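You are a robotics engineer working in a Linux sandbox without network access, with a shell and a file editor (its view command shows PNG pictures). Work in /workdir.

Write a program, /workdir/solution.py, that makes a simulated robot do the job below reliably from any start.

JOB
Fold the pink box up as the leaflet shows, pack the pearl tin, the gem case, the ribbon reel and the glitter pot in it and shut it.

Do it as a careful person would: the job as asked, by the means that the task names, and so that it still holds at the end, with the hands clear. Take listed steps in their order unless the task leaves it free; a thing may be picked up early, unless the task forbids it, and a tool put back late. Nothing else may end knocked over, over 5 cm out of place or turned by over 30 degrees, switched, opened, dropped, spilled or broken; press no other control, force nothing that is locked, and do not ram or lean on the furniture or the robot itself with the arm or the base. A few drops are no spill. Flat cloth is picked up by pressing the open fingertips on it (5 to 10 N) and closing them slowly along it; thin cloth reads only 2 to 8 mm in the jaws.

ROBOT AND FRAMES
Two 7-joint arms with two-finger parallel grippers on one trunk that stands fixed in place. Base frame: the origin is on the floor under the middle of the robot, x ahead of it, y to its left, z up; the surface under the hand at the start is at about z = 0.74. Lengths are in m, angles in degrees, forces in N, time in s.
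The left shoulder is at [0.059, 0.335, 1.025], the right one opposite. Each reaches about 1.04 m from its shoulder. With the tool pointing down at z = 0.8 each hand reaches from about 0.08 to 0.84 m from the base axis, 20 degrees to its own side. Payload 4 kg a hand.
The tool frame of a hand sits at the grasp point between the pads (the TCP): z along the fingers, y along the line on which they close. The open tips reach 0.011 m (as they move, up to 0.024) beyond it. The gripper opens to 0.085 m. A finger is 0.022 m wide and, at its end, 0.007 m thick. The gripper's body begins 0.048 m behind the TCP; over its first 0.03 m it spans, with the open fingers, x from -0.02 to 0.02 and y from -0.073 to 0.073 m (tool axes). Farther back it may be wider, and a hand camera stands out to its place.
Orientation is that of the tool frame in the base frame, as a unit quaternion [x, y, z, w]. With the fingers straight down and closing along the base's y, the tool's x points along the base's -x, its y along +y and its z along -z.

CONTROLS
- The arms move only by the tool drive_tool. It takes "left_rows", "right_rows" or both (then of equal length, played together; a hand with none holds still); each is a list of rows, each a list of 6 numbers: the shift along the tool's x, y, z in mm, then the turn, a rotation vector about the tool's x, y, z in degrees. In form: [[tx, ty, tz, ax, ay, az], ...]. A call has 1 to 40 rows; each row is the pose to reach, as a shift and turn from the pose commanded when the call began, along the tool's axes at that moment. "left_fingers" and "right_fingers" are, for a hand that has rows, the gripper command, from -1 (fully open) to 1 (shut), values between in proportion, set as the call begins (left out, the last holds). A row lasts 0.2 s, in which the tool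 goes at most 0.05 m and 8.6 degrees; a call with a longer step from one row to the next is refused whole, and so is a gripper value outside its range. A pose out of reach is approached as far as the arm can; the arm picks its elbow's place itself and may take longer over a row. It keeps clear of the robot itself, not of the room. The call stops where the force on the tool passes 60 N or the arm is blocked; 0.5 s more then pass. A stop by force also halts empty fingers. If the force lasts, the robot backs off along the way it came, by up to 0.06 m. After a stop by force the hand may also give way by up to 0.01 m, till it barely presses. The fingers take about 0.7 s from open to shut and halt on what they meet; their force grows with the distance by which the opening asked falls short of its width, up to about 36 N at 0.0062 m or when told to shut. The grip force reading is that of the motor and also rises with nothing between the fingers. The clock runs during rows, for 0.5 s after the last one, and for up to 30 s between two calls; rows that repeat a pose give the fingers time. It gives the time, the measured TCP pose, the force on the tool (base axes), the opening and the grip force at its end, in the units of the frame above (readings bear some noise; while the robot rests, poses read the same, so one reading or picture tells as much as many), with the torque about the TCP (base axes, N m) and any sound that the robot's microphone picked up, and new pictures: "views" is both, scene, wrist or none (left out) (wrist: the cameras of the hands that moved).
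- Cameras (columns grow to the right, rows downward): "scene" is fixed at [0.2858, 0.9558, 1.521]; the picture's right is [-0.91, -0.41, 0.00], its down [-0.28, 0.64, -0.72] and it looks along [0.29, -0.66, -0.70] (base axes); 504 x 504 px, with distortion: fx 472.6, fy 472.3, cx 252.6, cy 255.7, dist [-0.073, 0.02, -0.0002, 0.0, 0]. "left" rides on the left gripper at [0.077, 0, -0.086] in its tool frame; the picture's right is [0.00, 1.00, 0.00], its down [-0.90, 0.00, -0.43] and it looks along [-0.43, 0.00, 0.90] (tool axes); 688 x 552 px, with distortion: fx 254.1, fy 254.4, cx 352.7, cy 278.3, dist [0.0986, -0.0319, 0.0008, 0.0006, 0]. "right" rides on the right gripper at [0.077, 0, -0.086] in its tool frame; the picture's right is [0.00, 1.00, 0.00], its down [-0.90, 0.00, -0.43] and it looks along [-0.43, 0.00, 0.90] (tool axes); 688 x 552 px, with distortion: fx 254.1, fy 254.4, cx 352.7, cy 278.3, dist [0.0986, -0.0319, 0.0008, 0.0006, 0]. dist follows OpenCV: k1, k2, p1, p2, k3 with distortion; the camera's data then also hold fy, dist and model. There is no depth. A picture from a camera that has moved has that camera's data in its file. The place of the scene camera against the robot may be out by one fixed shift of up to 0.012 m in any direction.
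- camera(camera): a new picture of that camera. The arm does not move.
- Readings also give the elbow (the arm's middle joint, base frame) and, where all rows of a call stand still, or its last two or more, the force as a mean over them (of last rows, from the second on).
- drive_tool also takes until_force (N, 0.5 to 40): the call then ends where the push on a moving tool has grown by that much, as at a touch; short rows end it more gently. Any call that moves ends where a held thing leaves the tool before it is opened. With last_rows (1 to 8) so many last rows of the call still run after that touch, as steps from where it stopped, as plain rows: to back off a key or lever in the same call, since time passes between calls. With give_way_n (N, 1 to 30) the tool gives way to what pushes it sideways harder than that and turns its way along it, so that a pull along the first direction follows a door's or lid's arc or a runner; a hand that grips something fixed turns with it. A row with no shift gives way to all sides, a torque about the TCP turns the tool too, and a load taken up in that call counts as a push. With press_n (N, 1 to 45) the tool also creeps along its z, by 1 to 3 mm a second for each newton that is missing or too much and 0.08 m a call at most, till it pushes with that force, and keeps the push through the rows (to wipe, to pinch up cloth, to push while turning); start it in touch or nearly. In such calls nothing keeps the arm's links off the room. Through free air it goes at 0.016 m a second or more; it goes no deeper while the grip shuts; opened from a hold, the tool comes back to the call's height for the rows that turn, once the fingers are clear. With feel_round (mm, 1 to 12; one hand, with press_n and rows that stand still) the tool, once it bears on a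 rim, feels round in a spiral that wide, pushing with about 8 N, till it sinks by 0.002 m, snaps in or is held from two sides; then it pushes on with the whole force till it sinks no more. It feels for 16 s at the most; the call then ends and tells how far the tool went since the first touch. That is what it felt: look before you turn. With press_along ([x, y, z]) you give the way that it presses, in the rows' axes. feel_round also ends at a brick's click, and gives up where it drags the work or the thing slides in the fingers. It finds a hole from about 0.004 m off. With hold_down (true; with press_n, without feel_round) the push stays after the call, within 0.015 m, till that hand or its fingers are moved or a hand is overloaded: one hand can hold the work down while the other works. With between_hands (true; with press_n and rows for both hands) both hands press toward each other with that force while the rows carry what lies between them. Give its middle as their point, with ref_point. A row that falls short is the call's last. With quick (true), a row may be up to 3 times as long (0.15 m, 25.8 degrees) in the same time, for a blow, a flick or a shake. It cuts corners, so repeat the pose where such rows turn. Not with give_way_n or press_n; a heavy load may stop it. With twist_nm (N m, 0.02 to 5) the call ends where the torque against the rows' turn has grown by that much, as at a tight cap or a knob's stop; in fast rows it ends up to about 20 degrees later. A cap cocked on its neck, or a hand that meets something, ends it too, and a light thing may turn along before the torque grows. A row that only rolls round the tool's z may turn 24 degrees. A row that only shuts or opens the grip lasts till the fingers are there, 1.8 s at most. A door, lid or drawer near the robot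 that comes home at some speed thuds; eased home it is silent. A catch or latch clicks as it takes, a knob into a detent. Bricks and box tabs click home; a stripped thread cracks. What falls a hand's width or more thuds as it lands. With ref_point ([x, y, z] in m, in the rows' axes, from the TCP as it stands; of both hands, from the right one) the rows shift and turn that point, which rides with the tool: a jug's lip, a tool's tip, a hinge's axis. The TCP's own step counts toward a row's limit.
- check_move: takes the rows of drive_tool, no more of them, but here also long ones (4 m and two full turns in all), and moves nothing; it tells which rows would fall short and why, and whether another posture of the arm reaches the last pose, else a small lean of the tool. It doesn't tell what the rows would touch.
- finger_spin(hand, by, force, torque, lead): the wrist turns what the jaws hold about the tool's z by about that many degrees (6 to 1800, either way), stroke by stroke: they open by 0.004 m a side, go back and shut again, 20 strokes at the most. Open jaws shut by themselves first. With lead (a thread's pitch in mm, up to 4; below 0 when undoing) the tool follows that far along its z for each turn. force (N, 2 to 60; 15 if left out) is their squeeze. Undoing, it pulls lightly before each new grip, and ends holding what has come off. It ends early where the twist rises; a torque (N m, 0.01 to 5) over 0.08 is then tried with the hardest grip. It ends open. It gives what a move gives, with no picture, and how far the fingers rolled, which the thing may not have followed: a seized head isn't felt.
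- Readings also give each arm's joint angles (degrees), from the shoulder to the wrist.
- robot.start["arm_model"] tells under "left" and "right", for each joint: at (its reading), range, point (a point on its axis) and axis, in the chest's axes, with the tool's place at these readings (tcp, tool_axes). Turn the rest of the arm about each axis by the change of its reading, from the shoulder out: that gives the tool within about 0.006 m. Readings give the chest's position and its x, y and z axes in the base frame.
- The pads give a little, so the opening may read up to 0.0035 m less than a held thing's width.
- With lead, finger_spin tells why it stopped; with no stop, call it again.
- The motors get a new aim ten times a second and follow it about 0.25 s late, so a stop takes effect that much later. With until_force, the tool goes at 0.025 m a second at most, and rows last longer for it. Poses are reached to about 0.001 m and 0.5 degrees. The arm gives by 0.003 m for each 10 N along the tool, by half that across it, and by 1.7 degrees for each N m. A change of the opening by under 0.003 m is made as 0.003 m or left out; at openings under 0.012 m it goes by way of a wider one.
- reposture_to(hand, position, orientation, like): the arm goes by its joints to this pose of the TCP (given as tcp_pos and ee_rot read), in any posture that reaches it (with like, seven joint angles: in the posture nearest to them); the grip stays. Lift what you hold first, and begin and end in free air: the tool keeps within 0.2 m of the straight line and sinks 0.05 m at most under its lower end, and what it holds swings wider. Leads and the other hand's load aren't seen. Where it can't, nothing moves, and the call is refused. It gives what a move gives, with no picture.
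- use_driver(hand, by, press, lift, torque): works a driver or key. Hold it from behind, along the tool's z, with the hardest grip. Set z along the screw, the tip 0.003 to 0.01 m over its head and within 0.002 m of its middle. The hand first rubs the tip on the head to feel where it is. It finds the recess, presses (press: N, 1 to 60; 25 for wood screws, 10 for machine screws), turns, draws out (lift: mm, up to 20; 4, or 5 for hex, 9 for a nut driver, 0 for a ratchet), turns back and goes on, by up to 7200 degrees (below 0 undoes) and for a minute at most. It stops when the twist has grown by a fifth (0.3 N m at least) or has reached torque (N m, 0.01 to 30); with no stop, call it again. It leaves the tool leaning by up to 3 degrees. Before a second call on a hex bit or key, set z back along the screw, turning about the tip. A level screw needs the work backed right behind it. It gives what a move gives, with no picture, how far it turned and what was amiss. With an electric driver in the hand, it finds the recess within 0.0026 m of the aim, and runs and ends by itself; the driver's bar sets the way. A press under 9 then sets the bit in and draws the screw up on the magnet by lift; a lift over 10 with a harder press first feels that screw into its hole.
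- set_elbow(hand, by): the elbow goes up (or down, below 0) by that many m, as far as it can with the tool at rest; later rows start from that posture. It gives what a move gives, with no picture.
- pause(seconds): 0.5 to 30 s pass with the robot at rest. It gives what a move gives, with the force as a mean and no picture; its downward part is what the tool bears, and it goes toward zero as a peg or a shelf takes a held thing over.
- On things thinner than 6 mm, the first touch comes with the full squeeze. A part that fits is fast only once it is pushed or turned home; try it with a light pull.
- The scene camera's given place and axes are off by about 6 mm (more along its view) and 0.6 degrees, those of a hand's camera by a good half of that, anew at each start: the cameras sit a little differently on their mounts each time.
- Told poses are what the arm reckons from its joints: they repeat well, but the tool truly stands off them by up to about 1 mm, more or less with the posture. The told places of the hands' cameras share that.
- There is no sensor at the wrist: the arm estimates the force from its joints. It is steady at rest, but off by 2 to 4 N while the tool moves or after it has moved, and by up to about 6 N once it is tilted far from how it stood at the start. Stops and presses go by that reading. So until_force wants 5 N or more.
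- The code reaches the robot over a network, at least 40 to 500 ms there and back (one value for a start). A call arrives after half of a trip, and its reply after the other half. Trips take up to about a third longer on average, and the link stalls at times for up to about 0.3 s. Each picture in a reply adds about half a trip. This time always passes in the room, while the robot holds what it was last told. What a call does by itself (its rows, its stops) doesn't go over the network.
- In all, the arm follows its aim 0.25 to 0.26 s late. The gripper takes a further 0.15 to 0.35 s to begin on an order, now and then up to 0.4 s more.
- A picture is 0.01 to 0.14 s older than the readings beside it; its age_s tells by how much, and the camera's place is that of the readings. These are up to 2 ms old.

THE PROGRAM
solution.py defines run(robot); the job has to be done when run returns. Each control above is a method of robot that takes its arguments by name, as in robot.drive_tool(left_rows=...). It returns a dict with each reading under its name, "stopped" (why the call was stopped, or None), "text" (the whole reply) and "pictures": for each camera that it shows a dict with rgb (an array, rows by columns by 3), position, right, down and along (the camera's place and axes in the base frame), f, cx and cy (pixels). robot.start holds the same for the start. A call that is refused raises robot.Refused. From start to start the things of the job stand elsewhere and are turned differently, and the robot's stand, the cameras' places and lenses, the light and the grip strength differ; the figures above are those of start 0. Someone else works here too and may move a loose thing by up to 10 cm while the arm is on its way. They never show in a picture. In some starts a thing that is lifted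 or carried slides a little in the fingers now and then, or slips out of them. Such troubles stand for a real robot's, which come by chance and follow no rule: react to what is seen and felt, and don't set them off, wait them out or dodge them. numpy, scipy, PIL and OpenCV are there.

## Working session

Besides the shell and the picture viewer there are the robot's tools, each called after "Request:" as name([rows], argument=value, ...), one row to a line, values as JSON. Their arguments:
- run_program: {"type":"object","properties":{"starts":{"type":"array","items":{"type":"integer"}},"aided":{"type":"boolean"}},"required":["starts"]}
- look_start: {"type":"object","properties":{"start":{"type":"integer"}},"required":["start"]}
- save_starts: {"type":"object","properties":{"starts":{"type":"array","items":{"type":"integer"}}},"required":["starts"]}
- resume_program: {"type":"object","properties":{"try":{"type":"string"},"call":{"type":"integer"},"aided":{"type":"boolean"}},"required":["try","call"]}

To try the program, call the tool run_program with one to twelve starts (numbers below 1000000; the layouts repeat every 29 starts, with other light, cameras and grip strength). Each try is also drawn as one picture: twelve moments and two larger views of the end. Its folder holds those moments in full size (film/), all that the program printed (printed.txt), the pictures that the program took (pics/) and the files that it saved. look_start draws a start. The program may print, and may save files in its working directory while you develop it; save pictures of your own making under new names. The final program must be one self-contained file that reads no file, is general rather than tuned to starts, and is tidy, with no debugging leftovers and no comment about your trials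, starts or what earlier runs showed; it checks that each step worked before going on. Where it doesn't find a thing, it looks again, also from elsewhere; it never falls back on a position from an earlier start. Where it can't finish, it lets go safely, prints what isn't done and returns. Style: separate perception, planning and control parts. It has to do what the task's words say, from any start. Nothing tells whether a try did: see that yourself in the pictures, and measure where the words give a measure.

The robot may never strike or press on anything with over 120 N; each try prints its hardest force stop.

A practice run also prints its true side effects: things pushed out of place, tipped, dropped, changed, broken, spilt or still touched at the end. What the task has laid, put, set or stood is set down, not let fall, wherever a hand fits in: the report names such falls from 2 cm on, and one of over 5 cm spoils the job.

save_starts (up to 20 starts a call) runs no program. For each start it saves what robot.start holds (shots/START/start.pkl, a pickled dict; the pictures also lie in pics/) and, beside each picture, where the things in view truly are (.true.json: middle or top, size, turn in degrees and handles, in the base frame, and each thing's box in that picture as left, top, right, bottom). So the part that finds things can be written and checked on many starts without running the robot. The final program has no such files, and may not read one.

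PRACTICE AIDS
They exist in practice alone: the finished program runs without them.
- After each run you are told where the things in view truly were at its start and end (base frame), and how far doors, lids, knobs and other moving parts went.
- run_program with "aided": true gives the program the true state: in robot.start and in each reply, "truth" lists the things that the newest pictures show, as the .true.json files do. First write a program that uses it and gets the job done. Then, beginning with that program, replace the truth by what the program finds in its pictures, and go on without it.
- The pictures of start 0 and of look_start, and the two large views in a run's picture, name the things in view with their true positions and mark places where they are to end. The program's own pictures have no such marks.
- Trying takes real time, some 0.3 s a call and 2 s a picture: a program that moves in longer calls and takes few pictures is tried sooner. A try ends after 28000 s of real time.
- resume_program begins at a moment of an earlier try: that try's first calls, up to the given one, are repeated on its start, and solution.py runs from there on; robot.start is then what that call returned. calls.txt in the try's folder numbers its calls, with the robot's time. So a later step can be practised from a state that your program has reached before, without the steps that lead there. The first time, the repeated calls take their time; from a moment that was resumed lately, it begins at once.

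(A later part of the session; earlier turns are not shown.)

View /workdir/runs/062_start30/film.png

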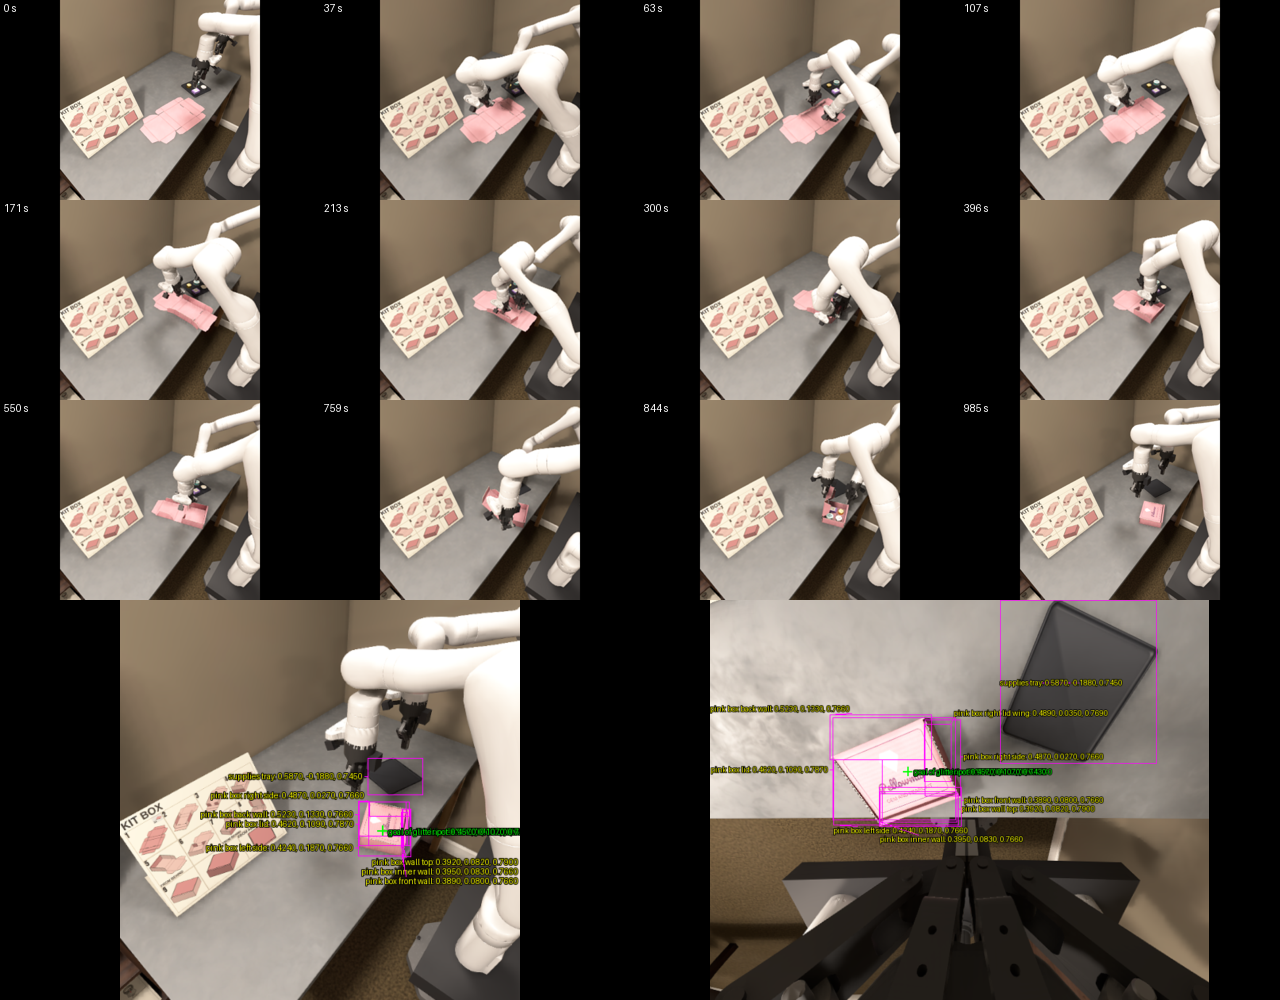

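```bash
cd /workdir; wc -l src/*.py tmp/z_check.py; cat tmp/z_check.py
```

```text
  205 src/a_geo.py
  122 src/b_view.py
  255 src/c_find.py
   80 src/d_track.py
  302 src/e_moves.py
  215 src/f_place.py
  218 src/g_arms.py
  259 src/h_job.py
   60 tmp/z_check.py
 1716 total
import pickle,os
TN={n:'pink box '+n.replace('wing','lid wing').replace('flap','lid flap') for n in NAMES[1:]}
SH={n:''.join(w[0] for w in n.split()).upper() if ' ' in n else n.upper() for n in NAMES[1:]}
class D: T={}; fresh={}; n=0; job=None
def true_state(T):
    A={n:T[t]['now'] for n,t in TN.items() if t in T}
    if 'pink box' not in T: return vec(0,0,0),A
    b=T['pink box']; h=b['yaw']+90
    ax=[np.array(T[n]['axis'])*k for n,k in(('pink box left side',1),('pink box right side',-1)) if n in T]
    if ax: h=h+wrap(bearing(ax[0])-h)/2
    return vec(1000*b['centre'][0],1000*b['centre'][1],wrap(h)),A
_call=Arms.call
def call(self,control,**a):
    r=_call(self,control,**a)
    for t in r.get('truth') or []: D.T[t['name']]=t; D.fresh[t['name']]=t
    if r['stopped'] and 'as was asked' not in r['stopped']: log('STOP',control,r['stopped'][:110])
    if 'out of reach' in r['text'] or control=='reposture_to': log('REACH',control,re.findall(r'\w+ hand out of reach.*',r['text']),[np.round(self.joints(h)).tolist() for h in HANDS])
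    return r
Arms.call=call
def log(*a):
    open('log.txt','a').write(f"{D.job.arms.reading['time']:.0f}s "+' '.join(map(str,a))+'\n')
_view=Job.view
def view(self,camera,picture=None):
    D.job=self
    picture=picture or self.arms.call("camera",camera=camera)["pictures"][camera]
    v=_view(self,camera,picture)
    v.rec=dict(camera=camera,picture={**picture,'rgb':cv2.imencode('.png',np.asarray(picture['rgb']))[1]},opening=self.arms.width(camera) if camera in HANDS else None,mount=self.mounts[camera].copy(),blockers=v.blockers)
    return v
Job.view=view
def record(kind,views,**k):
    D.n+=1; pickle.dump(dict(kind=kind,views=[v.rec for v in views],T=dict(D.T),fresh=list(D.fresh),time=D.job.arms.reading['time'],**k),open(f'rec{D.n:03d}_{kind}.pkl','wb')); D.fresh={}
_track,_moved,_supplies,_supply,_tray=track_box,has_moved,find_supplies,find_supply,find_tray
def track_box(views,place,angles,usual):
    record('look',views,place=place,angles=dict(angles),changed=dict(usual))
    p,A,q=_track(views,place,angles,usual); tp,tA=true_state(D.T)
    log(D.n,'look',np.round(p).astype(int),'err',np.round(p-tp,1) if D.T else '','q%.2f'%q,' '.join(f"{SH[n]} {A[n]:.0f}/{tA.get(n,999):.0f}" for n in usual),'clicks %d'%D.job.arms.clicks if 'inner wall' in usual else '')
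    return p,A,q
def has_moved(views,place,angles):
    record('glance',views,place=place,angles=dict(angles))
    m=_moved(views,place,angles); tp,_=true_state(D.T)
    if m or (D.T and np.abs(tp-place).max()>4): log(D.n,'glance moved',m,np.round(tp-place,1))
    return m
def find_supplies(view,box,tray):
    record('supply',[view],place=box,angles=dict(D.job.angles),tray=tray)
    D.inner=True; S=_supplies(view,box,tray); D.inner=False
    log(D.n,'supplies',' '.join(n[:3]+(str(np.round(to_local(box,vec(*S[n][:2],0))[:2]).astype(int))+('e%.0f'%np.linalg.norm(S[n][:2]-1000*np.array(D.T[n]['centre'][:2])) if n in D.T else '') if n in S else ' NONE') for n in SUPPLIES))
    return S
def find_supply(view,name,centre,span,tray,*a):
    s=_supply(view,name,centre,span,tray,*a)
    if not D.inner:
        record('near',[view],name=name,centre=centre,tray=tray)
        log(D.n,'near',name,None if s is None else np.round(s[:2]-(1000*np.array(D.T[name]['centre'][:2]) if name in D.T else centre[:2]),1))
    return s
def find_tray(views):
    record('survey',views); r=_tray(views); D.trayq=r[1]; return r
_survey=Job.survey
def survey(self):
    _survey(self); p,_=true_state(D.T); r=self.room; t=D.T.get('supplies tray')
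    log('survey',np.round(self.place),'err',np.round(self.place-p,1),'tray',np.round(r.tray),'q%.2f'%D.trayq,'err',t and np.round(r.tray[:2]-1000*np.array(t['centre'][:2])),'easel',np.round(r.easel),'edge',r.edge)
Job.survey=survey
```

```bash
cd /workdir; cat src/a_geo.py src/b_view.py
```

```text
"""Fold a pink mailer box from its flat blank, pack four craft supplies into it and shut it.

Lengths are in mm, angles in degrees. The world frame is the robot's base frame with z counted
from the table top. A "place" is (x, y, heading) on the table. The box frame has its origin under
the middle of the box's base, X toward the lid and Y to the left. A hand's "pose" is the point
between its fingertips with the tool's axes.
"""
import re
from collections import namedtuple
from contextlib import suppress
from functools import partial

import cv2
import numpy as np
from scipy import sparse
from scipy.optimize import least_squares
from scipy.sparse.csgraph import dijkstra
from scipy.spatial.transform import Rotation

# ==================================================================================== geometry

TABLE = np.array([0.0, 0.0, 740.0])
X, Y, Z = np.eye(3)
HANDS = ("left", "right")
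OTHER = {"left": "right", "right": "left"}
SIGN = {"left": 1, "right": -1}
WORLD = np.zeros(3)


class Trouble(Exception):
    """A step did not go as planned."""


def sind(angle):
    return np.sin(np.radians(angle))


def cosd(angle):
    return np.cos(np.radians(angle))


def wrap(angle):
    return (angle + 180) % 360 - 180


def vec(*values):
    return np.array(values, float)


def unit(v):
    return v / np.maximum(np.linalg.norm(v, axis=-1, keepdims=True), 1e-9)


def dot(a, b):
    return np.sum(a * b, axis=-1)


def bearing(v):
    return np.degrees(np.arctan2(v[..., 1], v[..., 0]))


def toward(azimuth):
    return vec(cosd(azimuth), sind(azimuth), 0)


def turn(axis, angle):
    return cv2.Rodrigues(np.radians(angle) * np.asarray(axis, float))[0]


def angle_between(a, b):
    return np.degrees(np.arccos(np.clip((np.sum(a * b) - 1) / 2, -1, 1)))


def ramp(value, low, high):
    """-1 at `low`, +1 at `high`, linear in between."""
    return np.clip(2 * (value - low) / (high - low) - 1, -1, 1)


def tool(camera, lean=0, lean_to=0):
    """Tool axes: fingers down, camera toward one azimuth, the body leaning toward another."""
    upright = np.column_stack([toward(camera), toward(camera - 90), -Z])
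    return turn(toward(lean_to + 90), lean) @ upright


def to_world(place, points):
    """Points (n, 3) of a placed thing in the world; places (m, 3) give (m, n, 3)."""
    place, points = np.asarray(place, float), np.asarray(points, float)
    x, y, heading = np.moveaxis(place if place.ndim == 1 else place[:, None], -1, 0)
    c, s = cosd(heading), sind(heading)
    px, py, pz = np.moveaxis(points, -1, 0)
    return np.stack(np.broadcast_arrays(x + c * px - s * py, y + s * px + c * py, pz), -1)


def to_local(place, points):
    return (np.asarray(points, float) - [place[0], place[1], 0]) @ turn(Z, place[2])


def outline_points(outline, spacing):
    """Points along a polygon, with its inward normal there."""
    outline = np.asarray(outline, float)
    sense = np.sign(cv2.contourArea(outline.astype(np.float32), oriented=True))
    points, inward = [], []
    for a, b in zip(outline, np.roll(outline, -1, 0)):
        count = round(np.linalg.norm(b - a) / spacing)
        points += [a + (b - a) * (i + 0.5) / count for i in range(count)]
        inward += [sense * unit(vec(a[1] - b[1], b[0] - a[0]))] * count
    return np.array(points), np.array(inward)


def half_planes(outline, count=10):
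    """Rows (a, b, c) with a x + b y + c >= 0 inside the outline's convex hull."""
    hull = cv2.convexHull(np.float32(outline))[:, 0].astype(float)
    inward = unit((np.roll(hull, -1, 0) - hull) @ [[0, 1], [-1, 0]])
    return np.resize(np.c_[inward, -dot(inward, hull)], (count, 3))


def at_height(points, z):
    points = np.asarray(points, float)
    return np.concatenate([points, np.full(points.shape[:-1] + (1,), float(z))], -1)


def lattice(*axes):
    return np.stack(np.meshgrid(*axes, indexing="ij"), -1).reshape(-1, len(axes)).astype(float)


# ------------------------------------------------------------------------------ the things

CARD = 3.0
Panel = namedtuple("Panel", "parent hinge axis outline")


def blank_panels():
    """The panels of the flat blank in the box frame; a positive angle folds a panel up."""
    def across(half):
        return np.array(half + [(x, -y) for x, y in half[::-1]], float)

    panels = {
        "base": Panel(None, None, None, across([(-71.5, 86.5), (71.5, 86.5)])),
        "front wall": Panel("base", -71.5 * X, Y, across([(-119.6, 87.3), (-71.5, 87.3)])),
        "wall top": Panel("front wall", -119.6 * X, Y, across([(-126.2, 84), (-119.6, 84)])),
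        "inner wall": Panel("wall top", -126.2 * X, Y, across(
            [(-171.5, 29.5), (-174.3, 31.5), (-174.3, 63.5), (-171.5, 65.5), (-171.5, 81), (-126.2, 84)])),
        "back wall": Panel("base", 71.5 * X, -Y, across([(71.5, 87.3), (119.5, 87.3)])),
        "lid": Panel("back wall", 119.5 * X, -Y, across([(119.5, 83), (252.7, 83)])),
        "flap": Panel("lid", 252.7 * X, -Y, across([(252.7, 77), (292, 65)])),
    }
    side = [(-68.2, 86.5), (68.2, 86.5), (68.2, 135), (-68.2, 135)]
    front_ear = [(-68.2, 89.3), (-68.2, 133.3), (-106.5, 133.3), (-126.5, 123.5), (-126.5, 89.3)]
    back_ear = [(68.2, 89.3), (122.3, 89.3), (122.3, 123.5), (104, 133.3), (68.2, 133.3)]
    wing = [(126, 82), (245.5, 82), (231, 122), (170, 122), (150, 112), (139, 104), (132, 97), (127.5, 89)]
    for name, s in SIGN.items():
        flip = vec(1, s)
        panels[f"{name} side"] = Panel("base", s * 86.5 * Y, s * X, flip * side)
        panels[f"{name} front ear"] = Panel(f"{name} side", -68.2 * X, Y, flip * front_ear)
        panels[f"{name} back ear"] = Panel(f"{name} side", 68.2 * X, -Y, flip * back_ear)
        panels[f"{name} wing"] = Panel("lid", s * 82 * Y, s * X, flip * wing)
    return panels


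PANELS = blank_panels()
FRONT = ("front wall", "wall top", "inner wall")


def panel_frames(angles):
    """For each panel, the rotation and shift that take its flat mid-plane to its folded place."""
    frames = {"base": (np.eye(3), Z * CARD / 2)}
    for name, panel in PANELS.items():
        if panel.parent:
            axes, shift = frames[panel.parent]
            fold = turn(panel.axis, angles.get(name, 0))
            frames[name] = (axes @ fold, axes @ (panel.hinge - fold @ panel.hinge) + shift)
    return frames


def on_panel(angles, name, flat_point):
    """Where a point of the flat blank is when folded, with its panel's axes."""
    axes, shift = panel_frames(angles)[name]
    return axes @ vec(*flat_point) + shift, axes


def box_points(angles, spacing):
    """Points along the edges of all panels."""
    return np.vstack([at_height(np.vstack([PANELS[name].outline, outline_points(PANELS[name].outline, spacing)[0]]), 0)
                      @ axes.T + shift for name, (axes, shift) in panel_frames(angles).items()])


# Size, the size of the label, the red and blue tints of the top, and the spot in the box.
Supply = namedtuple("Supply", "length width label tint slot")
SUPPLY_HEIGHT = 20.0
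SUPPLIES = {
    "pearl tin": Supply(50, 50, 44, (0.04, -0.06), (29, 32)),
    "gem case": Supply(56, 40, 35, (0.17, 0.27), (27, -37)),
    "ribbon reel": Supply(50, 50, 50, (-0.11, -0.02), (-29, 32)),
    "glitter pot": Supply(42, 42, 35, (0.09, -0.35), (-31, -37)),
}
TRAY_HALF, TRAY_RIM, TRAY_FLOOR = 90.0, 10.0, 4.0

# The leaflet's easel: origin at the sheet's lower right corner, x to the back, y along the sheet.
EASEL_WIDTH, EASEL_DEPTH = 430.0, 200.0
EASEL_TOP = vec(153, 0, 265)


def fingertip_reach(opening):
    """How far the fingertips stand out beyond the TCP."""
    return np.sqrt(57.15 ** 2 - (opening / 2 - 5.7) ** 2) - 32.9


# ================================================================================== perception

class View:
    """An undistorted picture with its camera's place in the world."""

    def __init__(self, camera, picture, opening=None, mount=None, blockers=np.zeros((0, 4))):
        self.camera, self.blockers = camera, blockers
        self.lens = np.array([[picture["f"], 0, picture["cx"]],
                              [0, picture.get("fy", picture["f"]), picture["cy"]], [0, 0, 1]])
        self.told = (np.array([picture[key] for key in ("right", "down", "along")], float),
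                     1000 * np.asarray(picture["position"], float) - TABLE)
        self.remount(np.zeros(6) if mount is None else mount)
        raw = np.asarray(picture["rgb"])[..., :3]
        rows, columns = raw.shape[:2]
        u, v = cv2.initUndistortRectifyMap(self.lens, np.asarray(picture.get("dist", np.zeros(5)), float),
                                           None, self.lens, (columns, rows), cv2.CV_32FC1)
        self.rgb = cv2.remap(raw, u, v, cv2.INTER_CUBIC).astype(np.float32)
        self.open = (u > 2) & (u < columns - 3) & (v > 2) & (v < rows - 3)
        self.open[[0, -1]] = self.open[:, [0, -1]] = False
        if opening is not None:
            across, down = np.abs(u - picture["cx"]), v - picture["cy"]
            above_fingers = down < 22 + 0.2 * opening + np.clip(0.6 * (across - 25 - 1.3 * opening), 0, 110)
            self.open &= above_fingers | ((across < opening) & (down < 170))
        self.open = self.open.astype(np.float32)
        self.table = self.table_colour()
        self.rosiness = 2.5 * self.rgb[..., 0] - 1.5 * self.rgb[..., 1]

    def table_colour(self):
        """The median of the greyest colours seen over the table."""
        points = at_height(lattice(np.arange(330, 800, 12), np.arange(-450, 550, 12)), 0)
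        colours = self.sample(self.rgb, self.project(points)[None])[0][self.shows(points)]
        colours = colours[(colours[:, 0] < 240) & (colours[:, 1] > 55)]
        if len(colours) < 20:
            return vec(145, 140, 138)
        redness = colours[:, 0] / colours[:, 1]
        return np.median(colours[redness <= np.median(redness)], 0)

    def remount(self, mount):
        """Correct the told place by a shift and a turn along the camera's own axes."""
        axes, position = self.told
        self.position = position + mount[:3] @ axes
        self.axes = cv2.Rodrigues(np.radians(mount[3:]))[0].T @ axes

    def project(self, points):
        seen = (points - self.position) @ (self.lens @ self.axes).T
        return seen[..., :2] / np.maximum(seen[..., 2:], 1e-3)

    @staticmethod
    def sample(image, pixels):
        """Interpolated values of an image at pixels (rows, columns, 2); 0 outside it."""
        return cv2.remap(image, np.clip(pixels, -9, 9999).astype(np.float32), None, cv2.INTER_LINEAR)

    def shows(self, points):
        """Which points lie in the picture, behind neither the own fingers nor a blocker (x, y, z, radius)."""
        rays, to_blockers = points - self.position, self.blockers[:, :3] - self.position
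        along = np.clip(rays @ to_blockers.T / dot(rays, rays)[:, None], 0, 1)
        clear = np.linalg.norm(along[..., None] * rays[:, None] - to_blockers, axis=2) > self.blockers[:, 3]
        return clear.all(1) & (self.sample(self.open, self.project(points)[None])[0] > 0.99)

    def edge_drops(self, pixels, outward, offsets):
        """How much rosiness falls across each edge point, at each offset along its outward normal."""
        along = outward @ [[0, 1], [-1, 0]]
        centres = pixels[:, None] + offsets[:, None] * outward[:, None]
        return sum(sign * self.sample(self.rosiness, centres + (side * along - sign * outward)[:, None])
                   for sign in (1, -1) for side in (-2, 0, 2)) / 3

    def tint(self):
        """Brightness and the red and blue tints of each pixel, all relative to the table."""
        red, green, blue = np.moveaxis((cv2.GaussianBlur(self.rgb, (0, 0), 1) + 8) / np.float32(self.table + 8), -1, 0)
        return green, np.log(red / green), np.log(blue / green)

    def evidence(self, kind):
        """A map from -1 (surely not) to 1 (surely) of a kind of surface; 0 where nothing is seen."""
        light, red, blue = self.tint()
        pink = np.minimum(ramp(red, 0.06, 0.2), ramp(self.rgb[..., 0] / self.table[0], 0.55, 0.85))
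        if kind == "card":
            value = np.maximum(pink, ramp(self.rgb[..., 0], 242, 254))
        elif kind == "any card":
            value = np.maximum(np.minimum(ramp(red, 0.06, 0.2), ramp(blue, -0.12, -0.04)), ramp(self.rgb[..., 0], 242, 254))
        elif kind == "pink":
            value = pink
        elif kind == "purple":
            value = np.minimum(ramp(blue - 0.6 * red, 0.05, 0.15), ramp(red, 0.02, 0.08))
        elif kind == "dark side":
            value = ramp(np.log(light) - cv2.GaussianBlur(np.log(light), (0, 0), 7), 0.12, -0.12)
        else:
            value = ramp(light, 0.7, 0.5)
        return (value * self.open).astype(np.float32)


def match(clues, xs, ys, headings):
    """The best of a lattice of places, with its mean evidence.

    A clue is a view, its evidence map, points of the thing and the weight of each point.
    """
    shifts = at_height(lattice(xs, ys), 0)
    score = np.zeros((len(headings), len(shifts)), np.float32)
    for view, evidence, points, weights in clues:
        camera = view.lens @ view.axes
        rows, columns = evidence.shape
        moved = ((shifts - view.position) @ camera.T).astype(np.float32).T[:, :, None]
        for i, heading in enumerate(headings):
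            u, v, depth = moved + (camera @ turn(Z, heading) @ points.T).astype(np.float32)[:, None]
            depth = np.maximum(depth, 1)
            u, v = np.clip(u / depth + 0.5, 0, columns - 1), np.clip(v / depth + 0.5, 0, rows - 1)
            score[i] += evidence.ravel()[v.astype(np.int32) * columns + u.astype(np.int32)] @ weights.astype(np.float32)
    i, j = np.unravel_index(np.argmax(score), score.shape)
    return vec(*shifts[j, :2], headings[i]), score[i, j] / max(sum(np.abs(clue[3]).sum() for clue in clues), 1e-9)


def search(clues, centre, spans, step, turn_step, rounds=3):
    """Coarse-to-fine search for the place that fits the clues best."""
    def around(middle, span, spacing):
        return middle + spacing * np.arange(-np.ceil(span / spacing), np.ceil(span / spacing) + 1)

    steps = vec(step, step, turn_step)
    for _ in range(rounds):
        centre, score = match(clues, *map(around, centre, spans, steps))
        spans, steps = 1.5 * steps * (np.asarray(spans) > 0), steps / 2.5
    return vec(centre[0], centre[1], wrap(centre[2])), score
```

```bash
cd /workdir; cat src/c_find.py
```

```text
# --------------------------------------------------------------------------------- the box

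NAMES = list(PANELS)
PANEL_BOUNDS = np.array([half_planes(panel.outline) for panel in PANELS.values()], np.float32)


def panel_at(flat_points):
    """Index of the panel on which each point of the flat blank lies, or -1."""
    within = (at_height(flat_points, 1) @ PANEL_BOUNDS.transpose(0, 2, 1)).min(2) > 0
    return np.where(within.any(0), within.argmax(0), -1)


def blank_rim():
    """Sample points on every panel's rim: panel, point, inward normal, and the hinge it lies on or 0."""
    parts = []
    for index, (name, panel) in enumerate(PANELS.items()):
        points, inward = outline_points(panel.outline, 11)
        beyond = panel_at(points - 0.3 * inward)
        hinge = [0 if other in (-1, index) else max(index, other) for other in beyond]
        parts.append((np.full(len(points), index), at_height(points, 0), at_height(inward, 0), np.array(hinge)))
    return [np.concatenate(part) for part in zip(*parts)]


RIM_PANEL, RIM_POINT, RIM_INWARD, RIM_HINGE = blank_rim()


class Shape:
    """The box as it is folded by some angles, in the box frame."""

    def __init__(self, angles):
        frames = panel_frames(angles).values()
        self.axes, self.shifts = np.array([f[0] for f in frames]), np.array([f[1] for f in frames])
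        self.folds = np.array([angles.get(name, 0) for name in NAMES])

    def fold(self, panels, flat_points):
        return np.einsum("nij,nj->ni", self.axes[panels], flat_points) + self.shifts[panels]

    def first_panel(self, eye, points, margin=0.0):
        """Index of the first panel on the line from the eye to each point, or -1."""
        start = np.einsum("pji,pj->pi", self.axes, eye - self.shifts)[:, :, None].astype(np.float32)
        rays = self.axes.transpose(0, 2, 1).astype(np.float32) @ (points - eye).T.astype(np.float32)
        part = -start[:, 2] / np.where(np.abs(rays[:, 2]) < 1e-6, 1e-6, rays[:, 2])
        hits = start + part[:, None] * rays
        hits[:, 2] = 1
        inside = ((PANEL_BOUNDS @ hits).min(1) > -margin) & (part > 0) & (part < 1)
        return np.where(inside.any(0), np.where(inside, part, 1).argmin(0), -1)

    def hides(self, eye, points, margin=0.0):
        return self.first_panel(eye, points, margin) >= 0

    def edges(self, view, place):
        """The edges of card faces that a view shows: panels, flat points, pixels and outward normals."""
        eye = to_local(place, view.position)
        face = np.sign(dot(self.axes[:, :, 2], eye - self.shifts))[RIM_PANEL]
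        flat = RIM_POINT + face[:, None] * Z * CARD / 2
        points, inner = self.fold(RIM_PANEL, flat), self.fold(RIM_PANEL, flat + 3 * RIM_INWARD)
        keep = (RIM_HINGE == 0) | ((face < 0) & (self.folds[RIM_HINGE] > 30))
        keep &= ~self.hides(eye, points) & ~self.hides(eye, inner) & view.shows(to_world(place, points))
        beside = self.fold(RIM_PANEL, flat + np.cross(RIM_INWARD, Z))
        pixels, inner, beside = (view.project(to_world(place, p[keep])) for p in (points, inner, beside))
        normals = unit(beside - pixels) @ [[0, 1], [-1, 0]]
        return RIM_PANEL[keep], flat[keep], pixels, normals * np.where(dot(normals, inner - pixels) > 0, -1, 1)[:, None]


def edge_support(views, place, angles):
    """The share of the model's edges at which the pictures have an edge."""
    shape, found = Shape(angles), [np.zeros(10)]
    for view in views:
        _, _, pixels, outward = shape.edges(view, place)
        if len(pixels):
            found.append(np.clip((view.edge_drops(pixels, outward, vec(-1, 0, 1)).max(1) - 8) / 30, 0, 1))
    return np.concatenate(found).mean()


def nearest_edges(view, place, shape, reach):
    """Model edge points, each with the pixel and normal of the picture's edge within reach of it."""
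    panels, flat, pixels, outward = shape.edges(view, place)
    if not len(panels):
        return panels, flat, pixels, outward
    offsets = np.arange(-reach, reach + 0.1, 0.5)
    drops = view.edge_drops(pixels, outward, offsets)
    best = np.argmax(drops * np.exp(-0.5 * (offsets / reach) ** 2), 1)
    peak = drops[np.arange(len(best)), best][:, None]
    weights = np.maximum(drops - 0.6 * peak, 0) * (np.abs(offsets - offsets[best][:, None]) <= 1.5) + 1e-9
    found = pixels + outward * (weights @ offsets / weights.sum(1))[:, None]
    keep = (peak[:, 0] > 18) & (best > 0) & (best < len(offsets) - 1)
    return panels[keep], flat[keep], found[keep], outward[keep]


def fit_box(views, place, angles, mounts=None):
    """Refine the box's place and folds on the pictures' edges, and the cameras' mounts if given."""
    hinges, cameras = [name for name in angles if name in PANELS and name not in FRONT[1:]], list(mounts or {})
    prior = np.r_[place, [angles[name] for name in hinges], np.zeros(6 * len(cameras))]
    spread = np.r_[30, 30, 10, np.full(len(hinges), 4), np.tile([2, 2, 2, 0.25, 0.25, 0.25], len(cameras))]

    def unpack(values):
        mounted = dict(zip(cameras, values[3 + len(hinges):].reshape(-1, 6)))
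        for view in views:
            if view.camera in mounted:
                view.remount(mounted[view.camera])
        return values[:3], {**angles, **dict(zip(hinges, values[3:]))}, mounted

    def misfit(values, pairs):
        where, folds, _ = unpack(values)
        shape = Shape(folds)
        gaps = [dot(view.project(to_world(where, shape.fold(panels, flat))) - pixels, outward)
                for view, (panels, flat, pixels, outward) in zip(views, pairs)]
        return np.concatenate(gaps + [(values - prior) / spread])

    values = np.concatenate([prior[:3 + len(hinges)]] + [mounts[camera] for camera in cameras])
    for reach in (9, 5, 3):
        where, folds, _ = unpack(values)
        pairs = [nearest_edges(view, where, Shape(folds), reach) for view in views]
        values = least_squares(misfit, values, args=(pairs,), loss="cauchy", f_scale=reach / 4,
                               x_scale=spread, max_nfev=8).x
    where, folds, mounted = unpack(values)
    if mounts:
        mounts.update(mounted)
    return where, folds, edge_support(views, where, folds)


def search_box(views, place, angles, spans):
    """Where the card's colour best matches the box's shape, within spans around a place."""
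    shape, clues = Shape(angles), []
    cut = np.flatnonzero(RIM_HINGE == 0)[::2]
    card, beyond = (shape.fold(RIM_PANEL[cut], RIM_POINT[cut] + band * RIM_INWARD[cut]) for band in (8, -8))
    for view in views:
        eye = to_local(place, view.position)
        on_table = eye + (beyond - eye) * (eye[2] / np.maximum(eye[2] - beyond[:, 2:], 1))
        bare = beyond[~shape.hides(eye, on_table, 3)]
        weights = np.r_[np.ones(len(card)), np.full(len(bare), -len(card) / max(len(bare), 1))]
        clues.append((view, view.evidence("card"), np.vstack([card, bare]), weights))
    return search(clues, place, spans, 10, 4)[0]


class Tones:
    """What views show along sight lines to the table around the box: card or not, and how light."""

    def __init__(self, views, place):
        grid = to_world(place, at_height(lattice(np.arange(-260, 400, 4.5), np.arange(-230, 230, 4.5)), 0))
        self.samples = []
        for view in views:
            points = grid[view.shows(grid)]
            if len(points):
                card, light = (view.sample(image, view.project(points)[None])[0]
                               for image in (view.evidence("any card"), np.log(view.tint()[0])))
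                self.samples.append((view.position, points, (card + 1) / 2, light))

    def mismatch(self, place, angles):
        """The count of sight lines that belie the box's outline or the even shade of each panel."""
        shape, total = Shape(angles), 0
        for eye, points, card, light in self.samples:
            panels = shape.first_panel(to_local(place, eye), to_local(place, points), 0.5)
            total += card[panels < 0].sum()
            for index in np.unique(panels[panels >= 0]):
                on = panels == index
                total += np.maximum(1 - card[on], np.minimum(2 * np.abs(light[on] - np.median(light[on])), 0.7)).sum()
        return total

    def scan(self, place, angles, usual):
        """Set the hinges one by one to the angles that fit best, the usual ones where it makes no odds."""
        for name, expected in usual.items():
            for span, step in ((180, 10), (8, 2)):
                trials = angles.get(name, 0) + np.arange(-span, span + 1, step)
                trials = trials[(trials >= (-45 if "ear" in name else -2)) & (trials < expected + 35)]
                costs = [self.mismatch(place, {**angles, name: a}) + min(abs(a - expected), 20) for a in trials]
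                angles = {**angles, name: trials[np.argmin(costs)]}
        return angles


def best_place(views, tones, place, guesses):
    """The box's place, be it the last known one or one nearby, with its folds as in one of the guesses."""
    fits = [(fit_box(views, start, angles)[0], angles)
            for angles in guesses for start in (place, search_box(views, place, angles, (120, 120, 32)))]
    return min(fits, key=lambda fit: tones.mismatch(*fit))[0]


def track_box(views, place, angles, usual):
    """The box's place and folds after work that usually leaves some hinges at the given angles."""
    tones, guesses = Tones(views, place), [{**angles, **usual}] + [angles] * bool(usual)
    place = best_place(views, tones, place, guesses)
    angles = min((tones.scan(place, guess, usual) for guess in guesses), key=partial(tones.mismatch, place))
    place, fitted, quality = fit_box(views, place, angles)
    return place, {**angles, **{name: fitted[name] for name in usual if "ear" not in name}}, quality


def has_moved(views, place, angles):
    tones = Tones(views, place)
    now = best_place(views, tones, place, [angles])
    corners = at_height(PANELS["base"].outline, 0)
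    return (np.abs(to_world(now, corners) - to_world(place, corners)).max() > 5
            and tones.mismatch(now, angles) < 0.9 * tones.mismatch(place, angles))


# ---------------------------------------------------------------------- the things around it

def rectangle(x0, y0, x1, y1):
    return [(x0, y0), (x1, y0), (x1, y1), (x0, y1)]


def border_clue(view, kind, outline, spacing, band, place_points):
    """A clue that a kind of surface lies just inside an outline and not outside it."""
    points, inward = outline_points(outline, spacing)
    return (view, view.evidence(kind), place_points(np.vstack([points + band * inward, points - band * inward])),
            np.repeat([1.0, -1.0], len(points)))


def find_tray(views):
    """The black tray's place, sought around the purple gem case, with the evidence for it."""
    top = at_height(lattice([-20, 0, 20], [-20, 0, 20]), TRAY_FLOOR + SUPPLY_HEIGHT)
    gem, _ = search([(view, (view.evidence("purple") + view.open) / 2, top, np.ones(len(top))) for view in views],
                    vec(520, 0, 0), (300, 500, 0), 10, 1, rounds=1)
    outline = rectangle(-TRAY_HALF, -TRAY_HALF, TRAY_HALF, TRAY_HALF)
    clues = [border_clue(view, kind, outline, 25, band, lambda points: at_height(points, TRAY_RIM / 2))
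             for view in views if view.shows(gem[None])[0] for kind, band in (("dark", 13), ("dark side", 7))]
    return search(clues, gem, (80, 80, 45), 10, 7.5)


def find_easel(views):
    """The easel's place, from its sheet's border and the row of pink drawings at its foot."""
    def on_sheet(points):
        return points[:, :1] * Y + points[:, 1:] * unit(EASEL_TOP)

    outline = rectangle(0, 0, EASEL_WIDTH, np.linalg.norm(EASEL_TOP))
    drawings = np.vstack([lattice([55, 82, 110], [28, 50, 72]), lattice([205, 230, 255, 350, 375], [45, 62])])
    margins = np.vstack([lattice([20, 148, 305], [25, 50, 75]), lattice(np.arange(30, 420, 60), [97])])
    clues = []
    for view in views:
        _, evidence, points, weights = border_clue(view, "dark side", outline, 40, 7, on_sheet)
        clues += [(view, evidence, points, -weights),
                  (view, view.evidence("pink"), on_sheet(np.vstack([drawings, margins])),
                   np.r_[np.ones(len(drawings)), np.full(len(margins), -len(drawings) / len(margins))])]
    return search(clues, vec(670, 400, 0), (260, 240, 32), 12, 4)


def find_table_edge(views, beyond):
    """The x of the table's near edge: the farthest long, straight step in colour short of `beyond`."""
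    xs, ys = np.arange(120, beyond, 3.0), np.arange(-100, 420, 10.0)
    maps = [(view, np.log(view.rgb + 10), view.evidence("card")) for view in views]
    best = np.zeros(len(xs))
    for slant in np.arange(-0.09, 0.091, 0.015):
        points = at_height(lattice(xs, ys), 0)
        points[:, 0] += slant * (points[:, 1] - 150)
        steps, seen = 0, 0
        for view, colours, card in maps:
            pixels = np.array([view.project(points + shift * X) for shift in (-5, 5)])
            near, far = view.sample(colours, pixels)
            shown = (view.sample(card, pixels)[1] < -0.5) & view.shows(points - 8 * X)
            change = np.maximum((far - near).mean(1), 2 * (far - near) @ [-1, 0, 1])
            steps, seen = steps + shown * np.clip(change / 0.3, -1, 1), seen + shown
        best = np.maximum(best, steps.reshape(len(xs), -1).sum(1) / (seen.reshape(len(xs), -1).sum(1) + 15))
    clear = xs[best > max(0.25, 0.55 * best.max())]
    return clear.max() - 5 if len(clear) else beyond
```

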